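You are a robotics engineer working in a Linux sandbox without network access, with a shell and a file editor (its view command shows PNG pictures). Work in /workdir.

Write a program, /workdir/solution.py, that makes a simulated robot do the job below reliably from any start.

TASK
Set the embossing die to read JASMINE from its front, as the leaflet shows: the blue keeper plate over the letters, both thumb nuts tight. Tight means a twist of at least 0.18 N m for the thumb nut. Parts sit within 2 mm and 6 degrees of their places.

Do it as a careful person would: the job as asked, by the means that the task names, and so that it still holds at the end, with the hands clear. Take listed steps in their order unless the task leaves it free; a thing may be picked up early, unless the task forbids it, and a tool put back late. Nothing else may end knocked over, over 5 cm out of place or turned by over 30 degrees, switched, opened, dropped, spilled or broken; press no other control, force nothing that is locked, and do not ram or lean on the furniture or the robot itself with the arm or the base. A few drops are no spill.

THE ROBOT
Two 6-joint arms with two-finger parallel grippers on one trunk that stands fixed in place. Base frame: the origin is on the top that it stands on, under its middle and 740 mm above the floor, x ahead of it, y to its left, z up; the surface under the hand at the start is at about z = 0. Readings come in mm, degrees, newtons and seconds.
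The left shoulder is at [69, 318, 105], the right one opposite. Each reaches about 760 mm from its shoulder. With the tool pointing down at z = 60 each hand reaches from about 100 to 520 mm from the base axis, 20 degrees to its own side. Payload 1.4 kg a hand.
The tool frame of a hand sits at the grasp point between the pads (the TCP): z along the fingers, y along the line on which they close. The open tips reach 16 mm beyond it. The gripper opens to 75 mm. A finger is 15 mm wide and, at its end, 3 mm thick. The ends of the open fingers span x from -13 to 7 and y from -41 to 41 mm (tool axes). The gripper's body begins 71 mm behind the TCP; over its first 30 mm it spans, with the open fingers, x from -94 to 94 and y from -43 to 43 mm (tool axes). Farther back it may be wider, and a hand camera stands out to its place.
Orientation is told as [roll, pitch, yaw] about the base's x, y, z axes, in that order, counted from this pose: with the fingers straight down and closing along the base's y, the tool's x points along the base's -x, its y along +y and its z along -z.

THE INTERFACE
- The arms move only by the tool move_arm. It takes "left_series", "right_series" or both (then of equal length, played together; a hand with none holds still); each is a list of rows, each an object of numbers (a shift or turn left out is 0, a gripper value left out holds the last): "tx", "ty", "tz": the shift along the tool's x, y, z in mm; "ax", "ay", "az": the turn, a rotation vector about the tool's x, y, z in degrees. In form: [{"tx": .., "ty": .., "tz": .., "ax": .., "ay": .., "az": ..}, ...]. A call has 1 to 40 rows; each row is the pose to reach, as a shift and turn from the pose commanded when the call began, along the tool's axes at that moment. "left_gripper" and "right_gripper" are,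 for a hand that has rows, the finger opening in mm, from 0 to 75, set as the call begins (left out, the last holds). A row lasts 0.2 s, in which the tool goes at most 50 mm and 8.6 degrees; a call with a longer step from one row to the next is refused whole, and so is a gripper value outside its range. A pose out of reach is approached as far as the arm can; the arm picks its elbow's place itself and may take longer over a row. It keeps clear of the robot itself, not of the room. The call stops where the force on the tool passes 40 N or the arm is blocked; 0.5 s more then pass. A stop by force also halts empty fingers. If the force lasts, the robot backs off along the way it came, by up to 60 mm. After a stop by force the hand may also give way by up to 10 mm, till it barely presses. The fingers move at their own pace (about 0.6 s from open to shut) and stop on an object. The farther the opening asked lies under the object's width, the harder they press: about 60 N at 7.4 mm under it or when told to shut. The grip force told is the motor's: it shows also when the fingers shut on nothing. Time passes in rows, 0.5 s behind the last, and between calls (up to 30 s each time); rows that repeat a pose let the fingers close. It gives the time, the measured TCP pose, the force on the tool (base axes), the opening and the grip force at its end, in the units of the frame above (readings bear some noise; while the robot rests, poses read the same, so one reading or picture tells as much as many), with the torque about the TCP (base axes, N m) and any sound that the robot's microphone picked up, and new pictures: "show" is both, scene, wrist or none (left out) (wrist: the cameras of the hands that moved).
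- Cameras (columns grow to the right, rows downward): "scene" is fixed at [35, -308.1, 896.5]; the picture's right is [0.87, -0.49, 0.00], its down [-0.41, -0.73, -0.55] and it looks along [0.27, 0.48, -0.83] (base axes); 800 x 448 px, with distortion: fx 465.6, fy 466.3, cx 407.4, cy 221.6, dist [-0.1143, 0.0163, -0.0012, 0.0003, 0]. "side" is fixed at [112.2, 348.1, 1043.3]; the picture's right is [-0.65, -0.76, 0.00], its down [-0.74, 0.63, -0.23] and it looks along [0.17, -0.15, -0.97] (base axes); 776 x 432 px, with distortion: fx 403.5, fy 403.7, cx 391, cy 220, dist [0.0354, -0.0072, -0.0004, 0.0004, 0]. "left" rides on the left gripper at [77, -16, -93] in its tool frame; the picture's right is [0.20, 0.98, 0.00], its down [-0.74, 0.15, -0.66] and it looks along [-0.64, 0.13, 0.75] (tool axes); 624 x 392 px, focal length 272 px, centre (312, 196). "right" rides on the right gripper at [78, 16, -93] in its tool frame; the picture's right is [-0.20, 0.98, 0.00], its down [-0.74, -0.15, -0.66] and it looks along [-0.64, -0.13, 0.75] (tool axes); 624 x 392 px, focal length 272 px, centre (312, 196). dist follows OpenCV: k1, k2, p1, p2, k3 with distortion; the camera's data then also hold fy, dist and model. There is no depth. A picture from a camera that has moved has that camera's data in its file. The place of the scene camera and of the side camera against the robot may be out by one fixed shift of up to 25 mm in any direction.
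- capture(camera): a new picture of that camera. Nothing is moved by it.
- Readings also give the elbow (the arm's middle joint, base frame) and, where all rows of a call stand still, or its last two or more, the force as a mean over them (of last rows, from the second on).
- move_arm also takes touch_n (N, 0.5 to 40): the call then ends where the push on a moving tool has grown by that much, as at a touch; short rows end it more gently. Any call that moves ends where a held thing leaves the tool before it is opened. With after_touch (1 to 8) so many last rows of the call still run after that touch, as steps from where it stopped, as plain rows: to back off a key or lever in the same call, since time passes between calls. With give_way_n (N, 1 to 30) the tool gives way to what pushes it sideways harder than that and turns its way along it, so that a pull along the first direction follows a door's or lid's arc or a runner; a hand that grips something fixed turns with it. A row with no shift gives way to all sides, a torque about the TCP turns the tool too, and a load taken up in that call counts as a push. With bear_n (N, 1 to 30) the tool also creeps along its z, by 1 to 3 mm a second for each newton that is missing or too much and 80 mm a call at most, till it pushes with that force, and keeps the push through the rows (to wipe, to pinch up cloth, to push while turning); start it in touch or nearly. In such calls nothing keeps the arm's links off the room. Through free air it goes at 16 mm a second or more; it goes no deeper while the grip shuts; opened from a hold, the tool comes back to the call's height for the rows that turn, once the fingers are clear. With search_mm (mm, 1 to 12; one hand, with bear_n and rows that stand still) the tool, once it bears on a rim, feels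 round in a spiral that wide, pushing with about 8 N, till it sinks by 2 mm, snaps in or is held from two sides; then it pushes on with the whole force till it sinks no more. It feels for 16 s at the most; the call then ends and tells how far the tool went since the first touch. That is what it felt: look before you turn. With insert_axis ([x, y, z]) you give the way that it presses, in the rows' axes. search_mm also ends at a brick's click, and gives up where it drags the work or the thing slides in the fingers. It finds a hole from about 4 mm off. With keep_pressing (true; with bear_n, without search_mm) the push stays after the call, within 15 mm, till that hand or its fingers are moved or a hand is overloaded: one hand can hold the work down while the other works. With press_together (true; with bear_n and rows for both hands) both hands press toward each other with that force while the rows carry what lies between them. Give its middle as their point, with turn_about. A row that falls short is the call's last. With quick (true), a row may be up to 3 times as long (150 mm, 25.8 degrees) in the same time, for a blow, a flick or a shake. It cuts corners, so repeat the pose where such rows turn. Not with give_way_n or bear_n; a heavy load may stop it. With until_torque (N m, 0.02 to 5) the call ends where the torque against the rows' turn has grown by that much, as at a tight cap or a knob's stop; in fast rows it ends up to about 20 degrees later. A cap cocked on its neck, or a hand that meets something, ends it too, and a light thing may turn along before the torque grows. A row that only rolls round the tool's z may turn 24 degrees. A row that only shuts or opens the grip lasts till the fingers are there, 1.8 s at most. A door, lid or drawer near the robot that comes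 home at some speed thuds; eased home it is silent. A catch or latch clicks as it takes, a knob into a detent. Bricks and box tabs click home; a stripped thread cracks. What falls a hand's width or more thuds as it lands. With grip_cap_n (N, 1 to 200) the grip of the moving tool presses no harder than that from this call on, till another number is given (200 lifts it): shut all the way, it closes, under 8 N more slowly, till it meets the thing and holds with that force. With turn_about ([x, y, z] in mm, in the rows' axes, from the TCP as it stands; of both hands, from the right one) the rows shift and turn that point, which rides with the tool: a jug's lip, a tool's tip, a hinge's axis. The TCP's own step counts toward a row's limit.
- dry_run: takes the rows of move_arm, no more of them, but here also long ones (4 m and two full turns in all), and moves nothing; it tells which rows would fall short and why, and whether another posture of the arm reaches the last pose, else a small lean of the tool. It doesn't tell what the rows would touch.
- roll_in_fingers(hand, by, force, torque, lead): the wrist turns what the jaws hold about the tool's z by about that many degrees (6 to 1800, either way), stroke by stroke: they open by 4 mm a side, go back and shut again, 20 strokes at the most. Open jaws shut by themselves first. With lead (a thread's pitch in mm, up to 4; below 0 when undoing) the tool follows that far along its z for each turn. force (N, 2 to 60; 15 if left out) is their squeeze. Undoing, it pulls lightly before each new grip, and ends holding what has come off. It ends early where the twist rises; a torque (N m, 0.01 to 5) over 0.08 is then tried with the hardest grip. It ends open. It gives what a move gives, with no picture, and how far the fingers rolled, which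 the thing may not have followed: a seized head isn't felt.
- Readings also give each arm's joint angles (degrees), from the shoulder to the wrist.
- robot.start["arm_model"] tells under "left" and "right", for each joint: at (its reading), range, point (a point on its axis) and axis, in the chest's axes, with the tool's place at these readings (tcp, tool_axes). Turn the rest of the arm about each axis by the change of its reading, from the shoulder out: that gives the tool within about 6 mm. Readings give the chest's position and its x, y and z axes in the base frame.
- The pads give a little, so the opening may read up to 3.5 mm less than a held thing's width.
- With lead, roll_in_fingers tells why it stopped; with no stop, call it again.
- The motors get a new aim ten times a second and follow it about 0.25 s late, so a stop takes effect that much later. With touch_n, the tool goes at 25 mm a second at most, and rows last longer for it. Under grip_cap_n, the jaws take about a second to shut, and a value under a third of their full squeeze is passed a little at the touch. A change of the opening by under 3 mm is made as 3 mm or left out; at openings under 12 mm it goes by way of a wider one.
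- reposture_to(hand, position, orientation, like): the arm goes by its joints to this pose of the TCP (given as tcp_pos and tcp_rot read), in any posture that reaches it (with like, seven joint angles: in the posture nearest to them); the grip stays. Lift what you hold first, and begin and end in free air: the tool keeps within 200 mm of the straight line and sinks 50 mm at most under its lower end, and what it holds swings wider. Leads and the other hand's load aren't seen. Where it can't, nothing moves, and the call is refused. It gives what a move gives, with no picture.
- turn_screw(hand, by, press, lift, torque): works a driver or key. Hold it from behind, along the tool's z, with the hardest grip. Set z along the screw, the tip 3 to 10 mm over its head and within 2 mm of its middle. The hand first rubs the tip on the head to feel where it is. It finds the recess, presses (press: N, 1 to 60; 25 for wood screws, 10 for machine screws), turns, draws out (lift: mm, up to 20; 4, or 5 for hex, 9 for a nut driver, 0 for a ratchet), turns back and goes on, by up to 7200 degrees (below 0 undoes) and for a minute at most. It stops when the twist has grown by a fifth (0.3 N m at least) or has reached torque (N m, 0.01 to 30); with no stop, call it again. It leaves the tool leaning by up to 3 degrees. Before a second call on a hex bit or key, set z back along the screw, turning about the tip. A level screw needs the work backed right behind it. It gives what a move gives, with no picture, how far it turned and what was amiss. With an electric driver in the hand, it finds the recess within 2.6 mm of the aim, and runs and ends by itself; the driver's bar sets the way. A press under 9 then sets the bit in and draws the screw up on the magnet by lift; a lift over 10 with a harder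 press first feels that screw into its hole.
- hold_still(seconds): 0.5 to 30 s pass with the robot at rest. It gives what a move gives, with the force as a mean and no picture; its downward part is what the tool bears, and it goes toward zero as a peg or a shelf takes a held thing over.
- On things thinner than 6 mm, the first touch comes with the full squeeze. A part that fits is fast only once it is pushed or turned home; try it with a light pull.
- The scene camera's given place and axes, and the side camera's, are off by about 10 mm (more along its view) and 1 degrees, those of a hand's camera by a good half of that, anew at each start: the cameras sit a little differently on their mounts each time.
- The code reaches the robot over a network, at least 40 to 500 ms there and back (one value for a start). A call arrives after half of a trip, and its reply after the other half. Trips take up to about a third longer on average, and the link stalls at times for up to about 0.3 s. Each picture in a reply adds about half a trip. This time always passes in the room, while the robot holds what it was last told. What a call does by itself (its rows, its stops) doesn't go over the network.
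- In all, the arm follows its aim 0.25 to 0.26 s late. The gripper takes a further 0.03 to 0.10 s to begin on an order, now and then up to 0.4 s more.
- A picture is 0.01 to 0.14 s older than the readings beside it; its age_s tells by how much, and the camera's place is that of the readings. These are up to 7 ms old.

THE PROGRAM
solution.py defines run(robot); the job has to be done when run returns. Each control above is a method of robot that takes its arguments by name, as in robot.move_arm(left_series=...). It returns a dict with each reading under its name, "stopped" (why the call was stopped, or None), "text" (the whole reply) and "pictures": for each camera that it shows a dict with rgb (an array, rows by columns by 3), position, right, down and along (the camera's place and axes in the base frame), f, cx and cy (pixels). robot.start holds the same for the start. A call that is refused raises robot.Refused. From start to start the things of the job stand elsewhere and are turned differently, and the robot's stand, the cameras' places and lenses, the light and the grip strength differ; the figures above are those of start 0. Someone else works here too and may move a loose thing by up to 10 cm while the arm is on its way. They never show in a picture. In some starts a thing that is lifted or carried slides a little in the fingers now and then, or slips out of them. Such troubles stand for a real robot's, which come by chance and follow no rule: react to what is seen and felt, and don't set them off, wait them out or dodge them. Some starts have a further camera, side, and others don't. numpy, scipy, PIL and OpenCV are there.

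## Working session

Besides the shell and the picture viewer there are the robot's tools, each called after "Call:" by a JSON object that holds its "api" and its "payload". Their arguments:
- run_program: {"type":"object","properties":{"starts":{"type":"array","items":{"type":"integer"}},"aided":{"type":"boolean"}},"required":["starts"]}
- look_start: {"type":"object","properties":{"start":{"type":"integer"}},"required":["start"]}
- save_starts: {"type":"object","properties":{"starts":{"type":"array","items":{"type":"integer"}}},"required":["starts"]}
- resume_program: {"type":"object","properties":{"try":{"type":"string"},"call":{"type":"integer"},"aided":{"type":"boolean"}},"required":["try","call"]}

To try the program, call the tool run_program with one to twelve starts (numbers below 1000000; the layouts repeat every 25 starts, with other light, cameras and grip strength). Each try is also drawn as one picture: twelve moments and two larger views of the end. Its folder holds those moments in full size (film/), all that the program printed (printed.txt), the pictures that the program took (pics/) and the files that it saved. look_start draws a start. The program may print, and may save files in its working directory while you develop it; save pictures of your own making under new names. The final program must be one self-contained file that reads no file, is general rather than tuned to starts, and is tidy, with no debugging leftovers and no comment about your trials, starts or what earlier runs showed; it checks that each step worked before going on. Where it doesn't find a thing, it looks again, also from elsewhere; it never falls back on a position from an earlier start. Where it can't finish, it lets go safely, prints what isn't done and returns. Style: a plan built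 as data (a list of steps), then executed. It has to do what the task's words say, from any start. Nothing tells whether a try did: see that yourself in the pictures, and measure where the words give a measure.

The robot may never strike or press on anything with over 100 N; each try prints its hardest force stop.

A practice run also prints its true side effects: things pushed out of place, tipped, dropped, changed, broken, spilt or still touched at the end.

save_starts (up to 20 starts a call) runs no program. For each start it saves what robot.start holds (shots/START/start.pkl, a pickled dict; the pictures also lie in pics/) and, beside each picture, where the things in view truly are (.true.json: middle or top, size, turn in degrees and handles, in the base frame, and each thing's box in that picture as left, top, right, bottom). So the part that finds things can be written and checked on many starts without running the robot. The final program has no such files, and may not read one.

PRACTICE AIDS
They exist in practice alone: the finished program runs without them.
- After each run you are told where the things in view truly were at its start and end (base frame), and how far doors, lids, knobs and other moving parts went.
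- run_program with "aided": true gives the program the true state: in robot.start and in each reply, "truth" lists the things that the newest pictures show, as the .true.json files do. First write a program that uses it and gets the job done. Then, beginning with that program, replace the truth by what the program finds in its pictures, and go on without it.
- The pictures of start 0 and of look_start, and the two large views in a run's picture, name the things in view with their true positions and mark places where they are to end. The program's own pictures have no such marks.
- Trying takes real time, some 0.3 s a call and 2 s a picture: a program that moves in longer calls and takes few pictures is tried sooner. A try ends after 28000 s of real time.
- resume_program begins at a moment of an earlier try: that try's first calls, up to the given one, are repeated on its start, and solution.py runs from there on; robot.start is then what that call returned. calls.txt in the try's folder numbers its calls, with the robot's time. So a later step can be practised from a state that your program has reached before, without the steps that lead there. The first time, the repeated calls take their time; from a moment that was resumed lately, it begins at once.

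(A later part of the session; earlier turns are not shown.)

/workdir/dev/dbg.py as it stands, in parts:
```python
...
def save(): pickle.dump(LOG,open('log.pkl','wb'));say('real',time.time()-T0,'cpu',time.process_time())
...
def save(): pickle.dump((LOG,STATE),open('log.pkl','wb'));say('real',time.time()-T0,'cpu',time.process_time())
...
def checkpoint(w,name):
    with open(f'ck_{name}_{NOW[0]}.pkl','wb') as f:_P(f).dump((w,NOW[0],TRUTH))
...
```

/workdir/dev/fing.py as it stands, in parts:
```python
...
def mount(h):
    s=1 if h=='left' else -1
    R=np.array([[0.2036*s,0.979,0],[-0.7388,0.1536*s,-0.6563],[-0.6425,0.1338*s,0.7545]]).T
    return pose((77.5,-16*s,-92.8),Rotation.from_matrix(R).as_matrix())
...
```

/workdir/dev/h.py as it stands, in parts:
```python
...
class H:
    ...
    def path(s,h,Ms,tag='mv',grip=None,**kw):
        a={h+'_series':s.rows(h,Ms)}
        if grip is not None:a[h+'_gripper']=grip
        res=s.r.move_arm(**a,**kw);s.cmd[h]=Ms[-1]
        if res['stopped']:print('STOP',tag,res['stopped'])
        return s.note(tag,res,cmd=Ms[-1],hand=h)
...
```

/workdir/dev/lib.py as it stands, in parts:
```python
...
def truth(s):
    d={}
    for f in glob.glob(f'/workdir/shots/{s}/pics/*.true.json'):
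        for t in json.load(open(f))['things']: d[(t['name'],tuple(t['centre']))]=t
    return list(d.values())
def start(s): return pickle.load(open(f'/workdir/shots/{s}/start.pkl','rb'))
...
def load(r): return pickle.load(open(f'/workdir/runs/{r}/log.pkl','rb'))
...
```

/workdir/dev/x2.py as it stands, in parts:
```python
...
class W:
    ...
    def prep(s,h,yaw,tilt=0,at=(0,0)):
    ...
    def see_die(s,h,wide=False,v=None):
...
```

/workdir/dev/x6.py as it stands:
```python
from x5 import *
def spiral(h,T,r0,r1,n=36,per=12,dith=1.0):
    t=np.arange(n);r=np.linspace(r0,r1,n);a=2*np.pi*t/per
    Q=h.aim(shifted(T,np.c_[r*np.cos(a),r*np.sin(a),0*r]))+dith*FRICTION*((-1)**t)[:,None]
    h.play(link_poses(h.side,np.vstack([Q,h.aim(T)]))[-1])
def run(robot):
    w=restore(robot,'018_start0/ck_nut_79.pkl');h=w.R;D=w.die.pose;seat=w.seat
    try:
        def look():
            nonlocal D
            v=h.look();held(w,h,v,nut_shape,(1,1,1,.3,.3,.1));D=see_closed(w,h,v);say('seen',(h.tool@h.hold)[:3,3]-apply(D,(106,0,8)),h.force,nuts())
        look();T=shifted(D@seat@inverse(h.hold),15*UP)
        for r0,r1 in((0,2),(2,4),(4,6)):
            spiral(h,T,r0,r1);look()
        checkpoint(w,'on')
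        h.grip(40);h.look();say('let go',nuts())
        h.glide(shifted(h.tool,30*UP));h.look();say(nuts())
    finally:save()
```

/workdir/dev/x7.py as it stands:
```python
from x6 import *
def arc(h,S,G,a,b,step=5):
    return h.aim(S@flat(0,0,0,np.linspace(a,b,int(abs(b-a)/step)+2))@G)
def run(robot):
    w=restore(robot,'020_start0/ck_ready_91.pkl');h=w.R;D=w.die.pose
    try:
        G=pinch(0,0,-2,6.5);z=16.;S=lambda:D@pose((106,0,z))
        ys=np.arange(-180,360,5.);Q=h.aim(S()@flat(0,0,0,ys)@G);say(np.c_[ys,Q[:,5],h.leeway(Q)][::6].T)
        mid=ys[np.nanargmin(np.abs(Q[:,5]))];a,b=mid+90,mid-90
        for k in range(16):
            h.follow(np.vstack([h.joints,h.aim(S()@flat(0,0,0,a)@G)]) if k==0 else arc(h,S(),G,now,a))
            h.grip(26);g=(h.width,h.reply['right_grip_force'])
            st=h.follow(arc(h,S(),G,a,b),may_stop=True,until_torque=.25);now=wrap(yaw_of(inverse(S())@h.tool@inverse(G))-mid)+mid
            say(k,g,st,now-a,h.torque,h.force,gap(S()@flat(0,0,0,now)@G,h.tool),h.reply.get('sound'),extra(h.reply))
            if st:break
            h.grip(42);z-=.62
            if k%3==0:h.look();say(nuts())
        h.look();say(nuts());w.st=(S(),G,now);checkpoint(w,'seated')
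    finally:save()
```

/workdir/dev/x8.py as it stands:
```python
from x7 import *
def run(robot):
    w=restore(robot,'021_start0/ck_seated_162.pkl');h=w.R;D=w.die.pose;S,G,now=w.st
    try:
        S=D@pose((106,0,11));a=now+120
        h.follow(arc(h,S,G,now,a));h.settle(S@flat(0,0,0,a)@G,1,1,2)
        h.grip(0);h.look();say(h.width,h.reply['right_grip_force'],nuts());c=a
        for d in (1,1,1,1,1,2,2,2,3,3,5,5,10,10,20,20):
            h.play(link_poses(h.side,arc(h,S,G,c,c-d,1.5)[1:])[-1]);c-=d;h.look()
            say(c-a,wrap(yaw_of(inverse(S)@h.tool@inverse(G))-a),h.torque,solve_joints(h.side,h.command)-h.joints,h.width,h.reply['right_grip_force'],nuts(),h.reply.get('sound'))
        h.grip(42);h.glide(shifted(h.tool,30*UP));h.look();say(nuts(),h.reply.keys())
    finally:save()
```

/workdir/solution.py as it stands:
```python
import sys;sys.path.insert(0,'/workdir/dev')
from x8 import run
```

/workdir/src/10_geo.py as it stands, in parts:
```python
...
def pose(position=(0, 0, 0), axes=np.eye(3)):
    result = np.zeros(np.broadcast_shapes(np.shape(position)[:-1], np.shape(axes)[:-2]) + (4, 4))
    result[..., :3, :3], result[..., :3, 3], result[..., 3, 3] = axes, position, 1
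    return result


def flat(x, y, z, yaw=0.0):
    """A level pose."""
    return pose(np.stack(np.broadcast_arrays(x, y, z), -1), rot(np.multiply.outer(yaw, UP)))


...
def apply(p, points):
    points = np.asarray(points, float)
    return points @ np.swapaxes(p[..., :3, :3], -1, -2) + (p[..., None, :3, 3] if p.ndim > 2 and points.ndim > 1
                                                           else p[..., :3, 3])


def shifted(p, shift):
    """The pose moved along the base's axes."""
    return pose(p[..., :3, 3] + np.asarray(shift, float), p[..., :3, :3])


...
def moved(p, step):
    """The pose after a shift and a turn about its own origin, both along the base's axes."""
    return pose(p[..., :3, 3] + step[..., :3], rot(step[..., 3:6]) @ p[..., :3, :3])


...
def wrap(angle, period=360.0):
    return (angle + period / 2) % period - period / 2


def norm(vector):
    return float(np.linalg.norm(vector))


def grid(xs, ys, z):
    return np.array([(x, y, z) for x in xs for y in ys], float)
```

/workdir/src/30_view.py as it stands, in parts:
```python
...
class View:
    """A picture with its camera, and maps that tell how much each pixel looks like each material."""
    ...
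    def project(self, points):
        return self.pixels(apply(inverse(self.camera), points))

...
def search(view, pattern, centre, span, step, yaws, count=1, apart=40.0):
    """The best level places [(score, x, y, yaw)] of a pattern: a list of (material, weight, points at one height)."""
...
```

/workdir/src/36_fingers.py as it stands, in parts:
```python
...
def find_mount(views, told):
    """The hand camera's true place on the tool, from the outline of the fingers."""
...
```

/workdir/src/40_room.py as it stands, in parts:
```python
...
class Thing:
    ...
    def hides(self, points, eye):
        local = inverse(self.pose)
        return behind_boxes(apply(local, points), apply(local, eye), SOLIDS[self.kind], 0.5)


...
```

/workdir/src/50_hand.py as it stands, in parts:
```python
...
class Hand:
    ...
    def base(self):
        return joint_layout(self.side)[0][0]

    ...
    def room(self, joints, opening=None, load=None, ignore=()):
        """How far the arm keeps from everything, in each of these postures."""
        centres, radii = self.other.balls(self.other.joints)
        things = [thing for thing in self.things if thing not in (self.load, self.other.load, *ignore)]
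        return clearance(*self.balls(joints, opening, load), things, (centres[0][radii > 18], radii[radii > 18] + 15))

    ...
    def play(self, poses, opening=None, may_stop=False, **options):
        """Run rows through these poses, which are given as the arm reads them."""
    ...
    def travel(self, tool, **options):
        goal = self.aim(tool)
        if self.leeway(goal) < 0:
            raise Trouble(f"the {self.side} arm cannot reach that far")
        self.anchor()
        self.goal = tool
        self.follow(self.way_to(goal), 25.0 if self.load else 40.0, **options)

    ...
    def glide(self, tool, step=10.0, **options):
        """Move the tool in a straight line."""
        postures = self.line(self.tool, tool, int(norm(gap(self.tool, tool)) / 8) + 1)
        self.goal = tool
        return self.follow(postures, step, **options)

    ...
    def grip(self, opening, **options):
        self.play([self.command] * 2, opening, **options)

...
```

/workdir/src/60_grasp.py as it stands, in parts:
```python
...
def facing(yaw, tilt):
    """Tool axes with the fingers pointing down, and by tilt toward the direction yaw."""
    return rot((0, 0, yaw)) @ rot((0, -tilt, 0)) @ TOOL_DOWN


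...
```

```bash
cd /workdir; cut -c1-730 runs/022_start0/out.txt; cat runs/022_start0/printed.txt | tail -5
```

```text
[166|443s] 27.9 60.4 [([310.0, 24.0, 41.0], 147.0, 0)]
[168|445s] -1.0 -0.23939690821916315 [ 0.02 -0.13  0.04] [-0.05 -0.02 -0.13  0.02  0.15  0.63] 27.9 59.9 [([310.0, 24.0, 41.0], 147.0, 0)] None
[170|446s] -2.0 -0.5066648912562073 [0.04 0.06 0.12] [-0.12 -0.02 -0.14 -0.05  0.11  1.26] 27.9 60.0 [([310.0, 24.0, 41.0], 147.0, 0)] None
[172|448s] -3.0 -1.1051766144992996 [0.   0.14 0.2 ] [-0.13  0.11 -0.37  0.18  0.07  1.66] 27.9 59.7 [([310.0, 24.0, 41.0], 147.0, 0)] None
[174|450s] -4.0 -2.0731976737048683 [0.01 0.11 0.22] [-0.22  0.19 -0.5   0.33 -0.1   1.57] 27.7 60.1 [([310.0, 24.0, 41.0], 147.0, 0)] None
[176|452s] -5.0 -2.9582202411818628 [0.01 0.18 0.15] [-0.28  0.21 -0.53  0.38 -0.18  1.61] 27.7 60.1 [([310.0, 24.0, 41.0], 147.0, 0)] None
[178|454s] -7.0 -5.78383857384901 [-0.01  0.11  0.12] [-0.18  0.33 -0.71  0.7  -0.04  0.91] 27.5 60.1 [([310.0, 24.0, 41.0], 147.0, 0)] None
[180|456s] -9.0 -6.948928383507507 [-0.07  0.21  0.15] [-0.32  0.18 -0.44  0.47 -0.29  1.57] 27.5 60.3 [([310.0, 24.0, 41.0], 147.0, 0)] None
[182|458s] -11.0 -8.547747342239774 [-0.05  0.09  0.24] [-0.33  0.23 -0.53  0.5  -0.28  1.96] 27.3 59.9 [([310.0, 24.0, 41.0], 147.0, 0)] None
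[184|460s] -14.0 -10.73558286882232 [0.01 0.03 0.31] [-0.41  0.36 -0.72  0.76 -0.3   2.68] 27.3 60.1 [([310.0, 24.0, 41.0], 146.0, 0)] None
[186|462s] -17.0 -13.23538589860371 [ 0.02 -0.04  0.45] [-0.41  0.36 -0.75  0.78 -0.29  3.18] 27.3 59.9 [([310.0, 24.0, 41.0], 144.0, 0)] None
[188|465s] -22.0 -17.530100884913907 [0.05 0.06 0.51] [-0.48 -0.12  0.03  0.17 -0.32  3.81] 27.3 60.1 [([310.0, 24.0, 41.0], 141.0, 0)] None
[190|467s] -27.0 -21.7234801092838 [0.01 0.07 0.68] [-0.6  -0.04 -0.12  0.44 -0.45  4.49] 27.5 60.1 [([310.0, 24.0, 41.0], 138.0, 0)] None
[192|470s] -37.0 -33.035485985283515 [0.08 0.08 0.49] [-0.41 -0.02 -0.17  0.46 -0.48  3.38] 27.9 60.0 [([310.0, 24.0, 41.0], 136.0, 0)] None
[194|473s] -47.0 -45.403197316088665 [0.05 0.03 0.18] [-0.13 -0.06 -0.17  0.4  -0.39  1.36] 27.5 59.6 [([310.0, 24.0, 41.0], 136.0, 0)] None
[196|478s] -67.0 -63.06627653725283 [ 0.14 -0.06  0.47] [-0.25  0.09 -0.32  0.84 -0.67  3.53] 27.9 59.5 [([310.0, 24.0, 41.0], 135.0, 0)] None
[198|482s] -87.0 -83.4063636923429 [ 0.1  -0.12  0.45] [-0.14 -0.06 -0.09  0.62 -0.91  3.34] 27.3 60.6 [([310.0, 24.0, 41.0], 135.0, 0)] None
[201|486s] [([310.0, 24.0, 41.0], 135.0, 0)] dict_keys(['stopped', 'text', 't', 'left_tcp_pos', 'left_tcp_rot', 'left_wrist_force', 'left_mean force', 'left_wrist_torque', 'left_gripper_width', 'left_grip_force', 'left_joint angles', 'left_elbow', 'right_tcp_pos', 'right_tcp_rot', 'right_wrist_force', 'right_mean force', 'right_wrist_torque', 'right_gripper_width', 'right_grip_force', 'right_joint angles', 'right_elbow', "right joints allow a turn about the tool's z of", 'chest position', 'chest axes', 'truth', 'pictures'])
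[201|486s] real 309.6293840408325 cpu 1.024889229
```

```bash
cd /workdir
python3 - <<'E'
import sys;sys.path.insert(0,'dev')
from lib import *
D=pickle.load(open('dev/dies2.pkl','rb'));print(type(D),D[0] if isinstance(D,(dict,list)) else '')
def d(p):return '%d/%d'%(np.hypot(p[0]-60,p[1]-300),np.hypot(p[0]-60,p[1]+300))
for s in range(25):
    T=truth(s);o=[]
    for t in T:
        n=t['name']
        if n in('letter tray','keeper plate','thumb nut','leaflet'):
            c=t['centre'];o.append(f"{n.split()[-1][:4]}({c[0]:.0f},{c[1]:.0f}"+(f",{t['yaw']:.0f}" if n!='thumb nut' else '')+f")"+(d(c) if n!='leaflet' else ''))
    print(s,'die',np.round(np.ravel(D[s])[-3:]) if D[s] is not None else None,' '.join(sorted(o)))
E
```

```text
<class 'list'> (0, 'left', {'tag': 'die_left', 'res': {'stopped': None, 'text': "t: 26.0\nleft_tcp_pos: [336.7, 146.6, 104.2]\nleft_tcp_rot: [-0.2, -32.2, -103.6]\nleft_wrist_force: [-1.0, 0.0, -1.0]\nleft_wrist_torque: [0.05, -0.01, 0.03]\nleft_gripper_width: 75.0\nleft_grip_force: 0.1\nleft_joint angles: [19.7, 6.9, 0.0, 102.6, 67.0, 57.9, -82.9]\nleft_elbow: [109.0, 283.1, 367.1]\nright_tcp_pos: [396.9, -295.9, 120.9]\nright_tcp_rot: [0.3, 1.8, 0.0]\nright_wrist_force: [0.3, 0.2, -0.6]\nright_wrist_torque: [0.0, -0.02, -0.01]\nright_gripper_width: 75.0\nright_grip_force: 0.0\nright_joint angles: [0.5, 26.2, 0.0, 73.4, 82.1, 89.7, 0.5]\nright_elbow: [197.0, -299.1, 342.1]\nleft joints allow a turn about the tool's z of: [30.0, -210.0]\nchest position: [-0.0, -0.1, 104.8]\nchest axes: [[1.0, 0.0, 0.0], [0.0, 1.0, 0.0], [0.0, 0.0, 1.0]]", 't': 26.0, 'left_tcp_pos': [336.7, 146.6, 104.2], 'left_tcp_rot': [-0.2, -32.2, -103.6], 'left_wrist_force': [-1.0, 0.0, -1.0], 'left_wrist_torque': [0.05, -0.01, 0.03], 'left_gripper_width': 75.0, 'left_grip_force':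 0.1, 'left_joint angles': [19.7, 6.9, 0.0, 102.6, 67.0, 57.9, -82.9], 'left_elbow': [109.0, 283.1, 367.1], 'right_tcp_pos': [396.9, -295.9, 120.9], 'right_tcp_rot': [0.3, 1.8, 0.0], 'right_wrist_force': [0.3, 0.2, -0.6], 'right_wrist_torque': [0.0, -0.02, -0.01], 'right_gripper_width': 75.0, 'right_grip_force': 0.0, 'right_joint angles': [0.5, 26.2, 0.0, 73.4, 82.1, 89.7, 0.5], 'right_elbow': [197.0, -299.1, 342.1], "left joints allow a turn about the tool's z of": [30.0, -210.0], 'chest position': [-0.0, -0.1, 104.8], 'chest axes': [[1.0, 0.0, 0.0], [0.0, 1.0, 0.0], [0.0, 0.0, 1.0]], 'truth': [{'name': 'letter j block', 'centre': [351.0, 364.0, 19.0], 'size': [16.0, 24.0, 30.0], 'yaw': -72.0, 'tilt': 0, 'foot_top_z': [4.0, 34.0]}, {'name': 'letter a block', 'centre': [336.0, 410.0, 19.0], 'size': [16.0, 24.0, 30.0], 'yaw': -72.0, 'tilt': 0, 'foot_top_z': [4.0, 34.0]}, {'name': 'letter s block', 'centre': [404.0, 382.0, 19.0], 'size': [16.0, 24.0, 30.0], 'yaw': -72.0, 'tilt': 0, 'foot_top_z': [4.0, 34.0]}, {'name': 'letter m block', 'centre': [359.0, 519.0, 19.0], 'size': [16.0, 24.0, 30.0], 'yaw': -72.0, 'tilt': 0, 'foot_top_z': [4.0, 34.0]}, {'name': 'letter i block', 'centre': [389.0, 427.0, 19.0], 'size': [16.0, 24.0, 30.0], 'yaw': -72.0, 'tilt': 0, 'foot_top_z': [4.0, 34.0]}, {'name': 'letter n block', 'centre': [291.0, 547.0, 19.0], 'size': [16.0, 24.0, 30.0], 'yaw': -72.0, 'tilt': 0, 'foot_top_z': [4.0, 34.0]}, {'name': 'letter e block', 'centre': [306.0, 501.0, 19.0], 'size': [16.0, 24.0, 30.0], 'yaw': -72.0, 'tilt': 0, 'foot_top_z': [4.0, 34.0]}, {'name': 'keeper plate', 'centre': [468.0, -146.0, 18.0], 'size': [248.0, 48.0, 8.0], 'yaw': -100.0, 'tilt': 0, 'foot_top_z': [14.0, 22.0]}, {'name': 'thumb nut', 'centre': [362.0, -86.0, 9.0], 'size': [29.0, 29.0, 18.0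], 'yaw': 113.0, 'tilt': 0, 'foot_top_z': [0.0, 18.0]}, {'name': 'thumb nut', 'centre': [191.0, -146.0, 9.0], 'size': [29.0, 29.0, 18.0], 'yaw': 150.0, 'tilt': 0, 'foot_top_z': [0.0, 18.0]}, {'name': 'plate rest', 'centre': [468.0, -146.0, 7.0], 'size': [182.0, 72.0, 14.0], 'yaw': -100.0, 'tilt': 0, 'foot_top_z': [0.0, 14.0]}, {'name': 'letter o block', 'centre': [321.0, 456.0, 19.0], 'size': [16.0, 24.0, 30.0], 'yaw': -72.0, 'tilt': 0, 'foot_top_z': [4.0, 34.0]}, {'name': 'letter tray', 'centre': [348.0, 464.0, 7.0], 'size': [280.0, 135.0, 14.0], 'yaw': -72.0, 'tilt': 0, 'foot_top_z': [0.0, 14.0]}, {'name': 'letter l block', 'centre': [374.0, 473.0, 19.0], 'size': [16.0, 24.0, 30.0], 'yaw': -72.0, 'tilt': 0, 'foot_top_z': [4.0, 34.0]}, {'name': 'leaflet', 'centre': [679.0, 97.0, 133.0], 'size': [420.0, 193.0, 265.0], 'yaw': -91.0, 'tilt': 0, 'foot_top_z': [0.0, 265.0]}, {'name': 'letter t block', 'centre': [344.0, 564.0, 19.0], 'size': [16.0, 24.0, 30.0], 'yaw': -72.0, 'tilt': 0, 'foot_top_z': [4.0, 34.0]}], 'pictures': {'left': {'position': array([348.4, 261.8, 140.9]), 'right': array([ 0.99, -0.06, -0.11]), 'down': array([ 0.09, -0.3 ,  0.95]), 'along': array([-0.1 , -0.95, -0.3 ]), 'f': 271.9, 'cx': 312.0, 'cy': 196.0, 'age_s': 0.03, 'rgb': array([[[126, 143, 129],
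        [123, 141, 128],
        [123, 142, 124],
        ...,
        [117, 133, 121],
        [115, 131, 121],
        [111, 127, 114]],

       [[121, 138, 126],
        [123, 141, 128],
        [121, 138, 124],
        ...,
        [115, 131, 119],
        [115, 133, 122],
        [111, 133, 118]],

       [[117, 134, 120],
        [119, 134, 123],
        [121, 136, 123],
        ...,
        [112, 128, 116],
        [114, 131, 119],
        [112, 132, 119]],

       ...,

       [[ 21,  30,  32],
        [ 16,  25,  29],
        [ 15,  24,  28],
        ...,
        [191, 197, 190],
        [195, 203, 196],
        [191, 198, 191]],

       [[ 19,  27,  31],
        [ 18,  25,  31],
        [ 13,  19,  24],
        ...,
        [179, 183, 177],
        [192, 198, 191],
        [193, 199, 191]],

       [[ 24,  30,  36],
        [ 23,  31,  39],
        [ 12,  17,  23],
        ...,
        [168, 170, 165],
        [182, 184, 179],
        [192, 197, 189]]], shape=(392, 624, 3), dtype=uint8)}}}, 'cmd': array([[  0.21,   0.97,  -0.13, 337.07],
       [  0.82,  -0.25,  -0.52, 145.29],
       [ -0.54,  -0.  ,  -0.84, 105.27],
       [  0.  ,   0.  ,   0.  ,   1.  ]]), 'hand': 'left'}, array([[  0.21,  -0.74,  -0.64,  88.91],
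       [  0.98,   0.16,   0.13, -15.97],
       [  0.01,  -0.65,   0.76, -91.18],
       [  0.  ,   0.  ,   0.  ,   1.  ]]), array([[ -0.02,   1.  ,  -0.02, 312.52],
       [ -1.  ,  -0.02,  -0.02, 129.36],
       [ -0.02,   0.02,   1.  ,  21.92],
       [  0.  ,   0.  ,   0.  ,   1.  ]]), array([[1325.14,   -4.51, -337.68,    5.35,  -46.93,   62.09],
       [  -4.51,  537.86, -585.48,  -97.26,    1.55,  -20.93],
       [-337.68, -585.48,  817.39,   -7.97,   44.96,   -6.89],
       [   5.35,  -97.26,   -7.97,  429.54,  -16.85,  176.14],
       [ -46.93,    1.55,   44.96,  -16.85,   44.32,   -0.96],
       [  62.09,  -20.93,   -6.89,  176.14,   -0.96,  907.03]]))Traceback (most recent call last):
  File "<stdin>", line 11, in <module>
    return asanyarray(a).ravel(order=order)
           ~~~~~~~~~~^^^
ValueError: setting an array element with a sequence. The requested array has an inhomogeneous shape after 1 dimensions. The detected shape was (6,) + inhomogeneous part.
```

```bash
cd /workdir; cat > dev/lay.py <<'E'
from lib import *
def true_view(s,name):
    st=start(s)
    if name not in st['pictures']:return None
    v=View(st['pictures'][name]);T=json.load(open(glob.glob(f'/workdir/shots/{s}/pics/*{name}.true.json')[0]))['things'];C=v.camera;H,Wd=v.clear.shape
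    T=[t for t in T if t['name']!='leaflet' and t['box'][0]>1 and t['box'][1]>1 and t['box'][2]<Wd-2 and t['box'][3]<H-2]
    def res(x):
        v.camera=moved(C,x);o=[]
        for t in T:
            c=grid((-.5,.5),(-.5,.5),0);c=np.vstack([c-.5*UP,c+.5*UP])*t['size'];u=v.project(apply(flat(*t['centre'],t['yaw']),c))+.5
            o+=list((u.min(0)+u.max(0))/2-(np.array(t['box'][:2])+t['box'][2:])/2)
        return np.r_[o,x/[15,15,15,1,1,1]*.5]
    r=least_squares(res,np.zeros(6),loss='soft_l1');res(r.x);v.err=r.x;return v
if __name__=='__main__':
  L={}
  for s in range(25):
    T=truth(s);c=[]
    for n in('scene','side'):
        v=true_view(s,n)
        if v:
            a=search(v,PATTERNS['die'],(330,120),(320,320),4,np.arange(0,180,4))[0];a=search(v,PATTERNS['die'],a[1:3],10,1,a[3]+np.arange(-4,5,1))[0];c.append(a)
    a=max(c);yaw=a[3]
    yaw=yaw if abs(wrap(yaw-(-60)))<90 else yaw-180
    L[s]=dict(die=(a[1],a[2],wrap(yaw)),things=T)
    def d(p):return '%d/%d'%(np.hypot(p[0]-60,p[1]-300),np.hypot(p[0]-60,p[1]+300))
    o=[]
    for t in T:
        n=t['name']
        if n in('letter tray','keeper plate','thumb nut','leaflet'):
            c=t['centre'];o.append(f"{n.split()[-1][:4]}({c[0]:.0f},{c[1]:.0f}"+(f",{t['yaw']:.0f}" if n!='thumb nut' else '')+f")"+(d(c) if n!='leaflet' else ''))
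    print(s,'die(%d,%d,%d)'%L[s]['die'],d(L[s]['die']),' '.join(sorted(o)))
  pickle.dump(L,open('/workdir/dev/layouts.pkl','wb'))
E
cd dev; python3 lay.py
```

```text
0 die(310,126,-90) 304/493 nut(191,-146)464/202 nut(362,-86)490/370 plat(468,-146,-100)604/436 tray(348,464,-72)331/816
1 die(468,10,0) 500/512 leaf(470,371,2) nut(643,58)631/684 nut(765,-102)811/732 plat(712,175,-7)663/806 tray(186,127,0)214/445
2 die(470,10,0) 502/514 leaf(422,366,-3) nut(548,-90)624/531 nut(792,-51)811/773 plat(753,138,24)711/819 tray(263,122,11)269/468
3 die(516,-40,0) 568/524 leaf(555,333,-1) nut(592,88)572/658 nut(774,-104)820/740 plat(748,125,31)709/808 tray(270,80,25)304/434
4 die(347,191,-135) 307/568 leaf(497,-101,-130) nut(111,95)211/398 nut(127,-46)352/262 plat(291,-15,-149)390/366
5 die(469,11,0) 500/513 leaf(485,380,1) nut(494,-73)572/489 nut(743,112)708/797 plat(672,189,-5)621/783 tray(265,175,-7)240/517
6 die(311,225,-135) 261/581 leaf(494,-34,-138) nut(167,97)229/411 nut(77,85)215/385 plat(235,-5,-156)351/343
7 die(523,-40,0) 574/531 leaf(617,300,-5) nut(616,-133)704/580 nut(708,-97)759/679 plat(670,86,-25)646/721 tray(249,23,29)335/374
8 die(520,-39,0) 571/528 leaf(552,311,-5) nut(732,-84)773/705 nut(768,-14)774/763 plat(752,102,-25)719/800 tray(234,65,14)292/404Traceback (most recent call last):
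  File "/workdir/dev/lay.py", line 19, in <module>
    v=true_view(s,n)
  File "/workdir/dev/lay.py", line 6, in true_view
    T=[t for t in T if t['name']!='leaflet' and t['box'][0]>1 and t['box'][1]>1 and t['box'][2]<Wd-2 and t['box'][3]<H-2]
                                                ~^^^^^^^
KeyError: 'box'
```

```bash
cd /workdir/dev; sed -i "s/if t\['name'\]!='leaflet' and t\['box'\]\[0\]/if t['name']!='leaflet' and 'box' in t and t['box'][0]/" lay.py; python3 lay.py | tail -16
```

```text
9 die(311,130,-90) 303/497 leaf(660,63,-97) nut(312,-216)574/265 nut(451,57)460/529 plat(459,-148,-105)599/426 tray(425,460,-66)398/843
10 die(469,10,0) 501/513 leaf(489,360,-6) nut(536,-69)602/529 nut(695,-84)742/670 plat(666,140,19)626/748 tray(234,112,22)256/447
11 die(312,227,-135) 262/584 leaf(560,-24,-139) nut(105,152)154/454 nut(120,78)229/382 plat(183,-55,-157)375/274 tray(558,436,-157)516/888
12 die(520,-39,0) 571/528 leaf(559,314,2) nut(709,9)711/718 nut(744,-122)803/706 plat(796,121,23)757/847 tray(284,84,19)311/444
13 die(310,230,-90) 259/586 nut(297,-109)472/304 nut(349,-14)426/406 plat(442,2,-76)484/486 tray(352,576,-105)401/923
14 die(310,230,-90) 259/586 nut(184,47)281/368 nut(351,-45)451/386 plat(451,-24,-78)507/478 tray(429,558,-85)450/933
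15 die(470,10,1) 502/514 leaf(403,357,-7) nut(651,-105)716/622 nut(671,-41)699/663 plat(698,144,18)656/777 tray(244,100,16)271/440
16 die(174,160,-135) 180/473 leaf(444,7,-137) nut(-135,9)350/365 nut(41,153)148/453 plat(16,-133,-137)435/172 tray(456,328,-145)396/742
17 die(520,-40,0) 572/528 leaf(559,317,5) nut(726,-39)747/715 nut(730,-131)796/690 plat(688,97,-17)659/742 tray(222,37,21)308/373
18 die(312,229,-90) 261/585 nut(241,67)295/409 nut(247,-90)432/281 plat(455,18,-67)485/507 tray(408,517,-79)410/888
19 die(312,226,-135) 262/583 leaf(503,-41,-139) nut(101,30)273/332 nut(131,168)149/473 plat(202,-40,-130)368/296
20 die(521,-40,0) 572/529 leaf(560,261,-4) nut(696,-128)766/658 nut(707,-43)732/696 plat(683,72,-13)663/725 tray(254,21,22)339/375
21 die(309,233,-90) 257/588 nut(221,-52)387/295 nut(230,42)308/381 plat(437,22,-59)468/495 tray(339,568,-110)386/911
22 die(310,155,-135) 289/519 leaf(508,-89,-135) nut(181,151)191/466 nut(99,-83)384/220 plat(261,-42,-139)396/327 tray(552,364,-149)496/826
23 die(311,155,-135) 289/519 leaf(552,-60,-136) nut(118,81)226/385 nut(134,161)157/466 plat(234,-73,-150)411/286
24 die(311,230,-90) 260/586 nut(183,180)171/495 nut(252,32)329/383 plat(450,-46,-67)521/465 tray(464,495,-90)448/891
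```

```bash
cd /workdir; cat > dev/x9.py <<'E'
from x7 import *
LAY=pickle.load(open('/workdir/dev/layouts.pkl','rb'))
def world(robot):
    n=[t for t in robot.start['truth'] if 'rest' in t['name']][0]['centre']
    s=min(LAY,key=lambda s:norm(np.array([t for t in LAY[s]['things'] if 'rest' in t['name']][0]['centre'])-n));d=LAY[s]['die']
    st=dict(robot.start);return W(robot,flat(d[0],d[1],24,d[2])),s
def rolled(h,tip,tilt,roll):
    a=np.degrees(np.arctan2(tip[1]-h.base[1],tip[0]-h.base[0]));ax=facing(a,tilt)@rot((0,0,roll));return pose(tip-ax@TIP,ax)
def run(robot):
    w,s=world(robot);h=w.R
    try:
        w.L.travel(pose((200,450,170),facing(45,0)))
        w.prep(h,20,25,(-20,-30));w.prep(h,70,25,(20,-50));w.prep(h,-20,20,(-60,-30))
        checkpoint(w,'prep')
        if s!=8:return
        for tilt,roll in((50,0),(62,0),(75,90),(75,-90),(65,45),(65,-45),(78,110),(78,-110),(20,0)):
            T=rolled(h,np.array([620,-300,110.]) if tilt>30 else np.array([500,-300,60.]),tilt,roll);h.travel(T,opening=0)
            zs=np.arange(0,110,1.);r=h.room(h.aim(shifted(T,-zs[:,None]*UP)));z=zs[np.argmax(r<0)];h.glide(shifted(T,-(z-25)*UP))
            out=[]
            for k in range(9):
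                h.play([shifted(h.command,-d*UP) for d in(2,4,6)]);out.append((h.room(h.joints)[0],h.force[2]))
                if h.force[2]>5:break
            say(tilt,roll,apply(h.tool,TIP),np.round(out,1).tolist());h.glide(T)
    finally:save()
E
sed -i 's/x8/x9/' solution.py
```

```text
(no output)
```

Call:
{"api": "run_program", "payload": {"starts": [8,12], "aided": true}}

```text
start 8: the program crashed; ended at 0 s after 0 calls; force stops 0; side effects: none; picture: runs/023_start8/film.png
truly, at the start (base frame, mm): letter j block middle [334.0, 61.0, 19.0], turned 14.0 degrees; letter a block middle [288.0, 50.0, 19.0], turned 14.0 degrees; letter s block middle [321.0, 116.0, 19.0], turned 14.0 degrees; letter m block middle [181.0, 81.0, 19.0], turned 14.0 degrees; letter i block middle [274.0, 104.0, 19.0], turned 14.0 degrees; letter n block middle [148.0, 15.0, 19.0], turned 14.0 degrees; letter e block middle [194.0, 27.0, 19.0], turned 14.0 degrees; keeper plate middle [752.0, 102.0, 18.0], turned -25.0 degrees; thumb nut middle [768.0, -14.0, 9.0], turned -86.0 degrees; thumb nut middle [732.0, -84.0, 9.0], turned -15.0 degrees; leaflet middle [552.0, 311.0, 133.0], turned -5.0 degrees; letter l block middle [227.0, 93.0, 19.0], turned 14.0 degrees; letter tray middle [234.0, 65.0, 7.0], turned 14.0 degrees; letter o block middle [241.0, 38.0, 19.0], turned 14.0 degrees; letter t block middle [134.0, 70.0, 19.0], turned 14.0 degrees; plate rest middle [752.0, 102.0, 7.0], turned -25.0 degrees
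truly, at the end (base frame, mm): letter j block middle [334.0, 61.0, 19.0], turned 14.0 degrees; letter a block middle [288.0, 50.0, 19.0], turned 14.0 degrees; letter s block middle [321.0, 116.0, 19.0], turned 14.0 degrees; letter m block middle [181.0, 81.0, 19.0], turned 14.0 degrees; letter i block middle [274.0, 104.0, 19.0], turned 14.0 degrees; letter n block middle [148.0, 15.0, 19.0], turned 14.0 degrees; letter e block middle [194.0, 27.0, 19.0], turned 14.0 degrees; keeper plate middle [752.0, 102.0, 18.0], turned -25.0 degrees; thumb nut middle [768.0, -14.0, 9.0], turned -86.0 degrees; thumb nut middle [732.0, -84.0, 9.0], turned -15.0 degrees; leaflet middle [552.0, 311.0, 133.0], turned -5.0 degrees; letter l block middle [227.0, 93.0, 19.0], turned 14.0 degrees; letter tray middle [234.0, 65.0, 7.0], turned 14.0 degrees; letter o block middle [241.0, 38.0, 19.0], turned 14.0 degrees; letter t block middle [134.0, 70.0, 19.0], turned 14.0 degrees; plate rest middle [752.0, 102.0, 7.0], turned -25.0 degrees
Traceback (most recent call last):
  File "/workdir/dev/x9.py", line 10, in run
    w,s=world(robot);h=w.R
        ~~~~~^^^^^^^
  File "/workdir/dev/x9.py", line 5, in world
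    s=min(LAY,key=lambda s:norm(np.array([t for t in LAY[s]['things'] if 'rest' in t['name']][0]['centre'])-n));d=LAY[s]['die']
  File "/workdir/dev/x9.py", line 5, in <lambda>
    s=min(LAY,key=lambda s:norm(np.array([t for t in LAY[s]['things'] if 'rest' in t['name']][0]['centre'])-n));d=LAY[s]['die']
                                         ~~~~~~~~~~~~~~~~~~~~~~~~~~~~~~~~~~~~~~~~~~~~~~~~~~~~^^^
IndexError: list index out of range

start 12: the program crashed; ended at 0 s after 0 calls; force stops 0; side effects: none; picture: runs/023_start12/film.png
truly, at the start (base frame, mm): letter j block middle [383.0, 89.0, 19.0], turned 19.0 degrees; letter a block middle [338.0, 74.0, 19.0], turned 19.0 degrees; letter s block middle [365.0, 142.0, 19.0], turned 19.0 degrees; letter m block middle [229.0, 95.0, 19.0], turned 19.0 degrees; letter i block middle [320.0, 127.0, 19.0], turned 19.0 degrees; letter n block middle [202.0, 27.0, 19.0], turned 19.0 degrees; letter e block middle [247.0, 42.0, 19.0], turned 19.0 degrees; keeper plate middle [796.0, 121.0, 18.0], turned 23.0 degrees; thumb nut middle [744.0, -122.0, 9.0], turned -59.0 degrees; thumb nut middle [709.0, 9.0, 9.0], turned -159.0 degrees; letter l block middle [274.0, 111.0, 19.0], turned 19.0 degrees; leaflet middle [559.0, 314.0, 133.0], turned 2.0 degrees; letter tray middle [284.0, 84.0, 7.0], turned 19.0 degrees; letter o block middle [293.0, 58.0, 19.0], turned 19.0 degrees; letter t block middle [184.0, 80.0, 19.0], turned 19.0 degrees; plate rest middle [796.0, 121.0, 7.0], turned 23.0 degrees
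truly, at the end (base frame, mm): letter j block middle [383.0, 89.0, 19.0], turned 19.0 degrees; letter a block middle [338.0, 74.0, 19.0], turned 19.0 degrees; letter s block middle [365.0, 142.0, 19.0], turned 19.0 degrees; letter m block middle [229.0, 95.0, 19.0], turned 19.0 degrees; letter i block middle [320.0, 127.0, 19.0], turned 19.0 degrees; letter n block middle [202.0, 27.0, 19.0], turned 19.0 degrees; letter e block middle [247.0, 42.0, 19.0], turned 19.0 degrees; keeper plate middle [796.0, 121.0, 18.0], turned 23.0 degrees; thumb nut middle [744.0, -122.0, 9.0], turned -59.0 degrees; thumb nut middle [709.0, 9.0, 9.0], turned -159.0 degrees; letter l block middle [274.0, 111.0, 19.0], turned 19.0 degrees; leaflet middle [559.0, 314.0, 133.0], turned 2.0 degrees; letter tray middle [284.0, 84.0, 7.0], turned 19.0 degrees; letter o block middle [293.0, 58.0, 19.0], turned 19.0 degrees; letter t block middle [184.0, 80.0, 19.0], turned 19.0 degrees; plate rest middle [796.0, 121.0, 7.0], turned 23.0 degrees
Traceback (most recent call last):
  File "/workdir/dev/x9.py", line 10, in run
    w,s=world(robot);h=w.R
        ~~~~~^^^^^^^
  File "/workdir/dev/x9.py", line 5, in world
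    s=min(LAY,key=lambda s:norm(np.array([t for t in LAY[s]['things'] if 'rest' in t['name']][0]['centre'])-n));d=LAY[s]['die']
  File "/workdir/dev/x9.py", line 5, in <lambda>
    s=min(LAY,key=lambda s:norm(np.array([t for t in LAY[s]['things'] if 'rest' in t['name']][0]['centre'])-n));d=LAY[s]['die']
                                         ~~~~~~~~~~~~~~~~~~~~~~~~~~~~~~~~~~~~~~~~~~~~~~~~~~~~^^^
IndexError: list index out of range
```

```bash
cd /workdir; cut -c1-330 runs/023_start*/out.txt; ls runs/023_start*/ck*
```

```text
ls: cannot access 'runs/023_start*/ck*': No such file or directory
```

```bash
cd /workdir; sed -i "s/'rest' in t\['name'\]/'keeper' in t['name']/g" dev/x9.py
```

```text
(no output)
```

Call:
{"api": "run_program", "payload": {"starts": [8,12], "aided": true}}

```text
start 8: the program crashed; ended at 32 s after 17 calls; force stops 0; side effects: none; picture: runs/024_start8/film.png
truly, at the start (base frame, mm): letter j block middle [334.0, 61.0, 19.0], turned 14.0 degrees; letter a block middle [288.0, 50.0, 19.0], turned 14.0 degrees; letter s block middle [321.0, 116.0, 19.0], turned 14.0 degrees; letter m block middle [181.0, 81.0, 19.0], turned 14.0 degrees; letter i block middle [274.0, 104.0, 19.0], turned 14.0 degrees; letter n block middle [148.0, 15.0, 19.0], turned 14.0 degrees; letter e block middle [194.0, 27.0, 19.0], turned 14.0 degrees; keeper plate middle [752.0, 102.0, 18.0], turned -25.0 degrees; thumb nut middle [768.0, -14.0, 9.0], turned -86.0 degrees; thumb nut middle [732.0, -84.0, 9.0], turned -15.0 degrees; leaflet middle [552.0, 311.0, 133.0], turned -5.0 degrees; letter l block middle [227.0, 93.0, 19.0], turned 14.0 degrees; letter tray middle [234.0, 65.0, 7.0], turned 14.0 degrees; letter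 o block middle [241.0, 38.0, 19.0], turned 14.0 degrees; letter t block middle [134.0, 70.0, 19.0], turned 14.0 degrees; plate rest middle [752.0, 102.0, 7.0], turned -25.0 degrees
truly, at the end (base frame, mm): letter j block middle [334.0, 61.0, 19.0], turned 14.0 degrees; letter a block middle [288.0, 50.0, 19.0], turned 14.0 degrees; letter s block middle [321.0, 116.0, 19.0], turned 14.0 degrees; letter m block middle [181.0, 81.0, 19.0], turned 14.0 degrees; letter i block middle [274.0, 104.0, 19.0], turned 14.0 degrees; letter n block middle [148.0, 15.0, 19.0], turned 14.0 degrees; letter e block middle [194.0, 27.0, 19.0], turned 14.0 degrees; keeper plate middle [752.0, 102.0, 18.0], turned -25.0 degrees; thumb nut middle [768.0, -14.0, 9.0], turned -86.0 degrees; thumb nut middle [732.0, -84.0, 9.0], turned -15.0 degrees; letter o block middle [241.0, 38.0, 19.0], turned 14.0 degrees; letter tray middle [234.0, 65.0, 7.0], turned 14.0 degrees; plate rest middle [752.0, 102.0, 7.0], turned -25.0 degrees; letter l block middle [227.0, 93.0, 19.0], turned 14.0 degrees; leaflet middle [552.0, 311.0, 133.0], turned -5.0 degrees; letter t block middle [134.0, 70.0, 19.0], turned 14.0 degrees
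Traceback (most recent call last):
  File "/workdir/dev/x9.py", line 13, in run
    w.prep(h,20,25,(-20,-30));w.prep(h,70,25,(20,-50));w.prep(h,-20,20,(-60,-30))
                              ~~~~~~^^^^^^^^^^^^^^^^^^
  File "/workdir/dev/x2.py", line 26, in prep
    h.travel(pose(s.die.pose[:3,3]+(*at,130),upright(yaw,tilt)),opening=w);h.grip(w);v=h.look();v.clear[:]=1;vs.append(v)
    ~~~~~~~~^^^^^^^^^^^^^^^^^^^^^^^^^^^^^^^^^^^^^^^^^^^^^^^^^^^^^^^^^^^^^^
  File "/workdir/src/50_hand.py", line 162, in travel
    raise Trouble(f"the {self.side} arm cannot reach that far")
lib.Trouble: the right arm cannot reach that far

start 12: the program crashed; ended at 33 s after 17 calls; force stops 0; side effects: none; picture: runs/024_start12/film.png
truly, at the start (base frame, mm): letter j block middle [383.0, 89.0, 19.0], turned 19.0 degrees; letter a block middle [338.0, 74.0, 19.0], turned 19.0 degrees; letter s block middle [365.0, 142.0, 19.0], turned 19.0 degrees; letter m block middle [229.0, 95.0, 19.0], turned 19.0 degrees; letter i block middle [320.0, 127.0, 19.0], turned 19.0 degrees; letter n block middle [202.0, 27.0, 19.0], turned 19.0 degrees; letter e block middle [247.0, 42.0, 19.0], turned 19.0 degrees; keeper plate middle [796.0, 121.0, 18.0], turned 23.0 degrees; thumb nut middle [744.0, -122.0, 9.0], turned -59.0 degrees; thumb nut middle [709.0, 9.0, 9.0], turned -159.0 degrees; letter l block middle [274.0, 111.0, 19.0], turned 19.0 degrees; leaflet middle [559.0, 314.0, 133.0], turned 2.0 degrees; letter tray middle [284.0, 84.0, 7.0], turned 19.0 degrees; letter o block middle [293.0, 58.0, 19.0], turned 19.0 degrees; letter t block middle [184.0, 80.0, 19.0], turned 19.0 degrees; plate rest middle [796.0, 121.0, 7.0], turned 23.0 degrees
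truly, at the end (base frame, mm): letter j block middle [383.0, 89.0, 19.0], turned 19.0 degrees; letter a block middle [338.0, 74.0, 19.0], turned 19.0 degrees; letter s block middle [365.0, 142.0, 19.0], turned 19.0 degrees; letter m block middle [229.0, 95.0, 19.0], turned 19.0 degrees; letter i block middle [320.0, 127.0, 19.0], turned 19.0 degrees; letter n block middle [202.0, 27.0, 19.0], turned 19.0 degrees; letter e block middle [247.0, 42.0, 19.0], turned 19.0 degrees; keeper plate middle [796.0, 121.0, 18.0], turned 23.0 degrees; thumb nut middle [744.0, -122.0, 9.0], turned -59.0 degrees; thumb nut middle [709.0, 9.0, 9.0], turned -159.0 degrees; letter o block middle [293.0, 58.0, 19.0], turned 19.0 degrees; letter tray middle [284.0, 84.0, 7.0], turned 19.0 degrees; letter l block middle [274.0, 111.0, 19.0], turned 19.0 degrees; letter t block middle [184.0, 80.0, 19.0], turned 19.0 degrees; plate rest middle [796.0, 121.0, 7.0], turned 23.0 degrees; leaflet middle [559.0, 314.0, 133.0], turned 2.0 degrees
Traceback (most recent call last):
  File "/workdir/dev/x9.py", line 13, in run
    w.prep(h,20,25,(-20,-30));w.prep(h,70,25,(20,-50));w.prep(h,-20,20,(-60,-30))
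                              ~~~~~~^^^^^^^^^^^^^^^^^^
  File "/workdir/dev/x2.py", line 26, in prep
    h.travel(pose(s.die.pose[:3,3]+(*at,130),upright(yaw,tilt)),opening=w);h.grip(w);v=h.look();v.clear[:]=1;vs.append(v)
    ~~~~~~~~^^^^^^^^^^^^^^^^^^^^^^^^^^^^^^^^^^^^^^^^^^^^^^^^^^^^^^^^^^^^^^
  File "/workdir/src/50_hand.py", line 162, in travel
    raise Trouble(f"the {self.side} arm cannot reach that far")
lib.Trouble: the right arm cannot reach that far
```

```bash
cd /workdir; cut -c1-330 runs/024_start*/out.txt; ls runs/024_start*/ck*
```

```text
[9|17s] mount 0.7851851851851852 [ 1.55 -4.16 -1.42 -0.14 -0.01 -0.39]
[11|19s] die 0.82 292 [-6.7  -0.68 -1.25  1.78  2.3   3.56]
[13|24s] die 0.83 378 [ 3.13  1.18  1.02 -0.17 -1.22 -0.13]
[15|28s] die 0.76 293 [-1.03  0.32 -0.01 -0.21  0.06 -0.1 ]
[17|32s] die 0.75 321 [ 0.53  0.72 -0.28  0.01 -0.17 -0.13]
[17|32s] real 28.569710731506348 cpu 4.739250309
[9|16s] mount 0.8161764705882353 [ 1.95 -8.34 -5.52  0.33 -0.5   0.41]
[11|19s] die 0.97 396 [ 6.7  11.01 11.85  3.98 -1.81 -2.48]
[13|23s] die 0.92 398 [-3.98 -0.66 -0.75  0.54  0.5   0.19]
[15|28s] die 0.89 320 [-1.86  1.17 -0.22 -0.15 -0.02 -0.12]
[17|32s] die 0.81 345 [ 0.95  1.33  1.38  0.48 -0.16 -0.19]
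[17|32s] real 28.711676597595215 cpu 5.133346093ls: cannot access 'runs/024_start*/ck*': No such file or directory
```

```bash
cd /workdir; python3 - <<'E'
s=open('src/60_grasp.py').read()
s+='''def vantages(hand, point, distances, tilts=(-15, 0, 12, 24, 36, 46)):
    """Tool poses from which the hand's camera has the point above the fingers, best first, with their costs."""
    ray = hand.mount[:3, :3] @ (0, -0.2, 0.98)
    axes = np.array([facing(yaw, tilt) for yaw in range(0, 360, 15) for tilt in tilts])
    tools = np.concatenate([pose(point - axes @ (hand.mount[:3, 3] + distance * ray), axes) for distance in distances])
    joints, eyes = hand.aim(tools), (tools @ hand.mount)[:, :3, 3]
    leeway, away = hand.leeway(joints), np.linalg.norm(eyes - point, axis=1)
    steep = (eyes[:, 2] - point[2]) / away
    keep = np.flatnonzero((leeway > 5) & (steep > 0.4))
    keep = keep[hand.room(joints[keep], 75) > 18] if len(keep) else keep
    keep = [k for k in keep if not any(thing.hides(point[None], eyes[k])[0] for thing in hand.things
                                       if thing.kind in ("leaflet", "pole"))]
    costs = (4 / leeway + 2.5 * (1 - steep) + away / 150 + np.abs(joints - hand.joints).max(1) / 200)[keep]
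    return tools[keep][np.argsort(costs)], np.sort(costs)


'''
open('src/60_grasp.py','w').write(s)
s=open('dev/x9.py').read()
s=s.replace("def rolled(","""def prep(w,h):
    T,c=vantages(h,w.die.pose[:3,3],(220,260));vs=[]
    for o in(16,75):
        h.travel(T[0],opening=o);h.grip(o);v=h.look();v.clear[:]=1;vs.append(v)
    h.mount,sh=find_mount(vs[::-1],h.told_mount);say('mount',sh,gap(h.told_mount,h.mount));w.see_die(h,True);been=[h.joints]
    for k in range(5):
        T=np.concatenate([vantages(h,apply(w.die.pose,(x,0,0)),(160,210))[0] for x in(-50,50)]);Q=h.aim(T)
        d=np.linalg.norm((Q[:,None]-np.array(been))*(1,1,1,1,1,.5),axis=2).min(1)
        h.travel(T[np.argmax(d)]);w.see_die(h,True);been.append(h.joints);say(h.joints)
def rolled(""")
s=s.replace("w.prep(h,20,25,(-20,-30));w.prep(h,70,25,(20,-50));w.prep(h,-20,20,(-60,-30))","prep(w,h)\n        if s!=8:h.travel(pose((200,-450,170),facing(-45,0)));prep(w,w.L)")
open('dev/x9.py','w').write(s)
E
```

```text
(no output)
```

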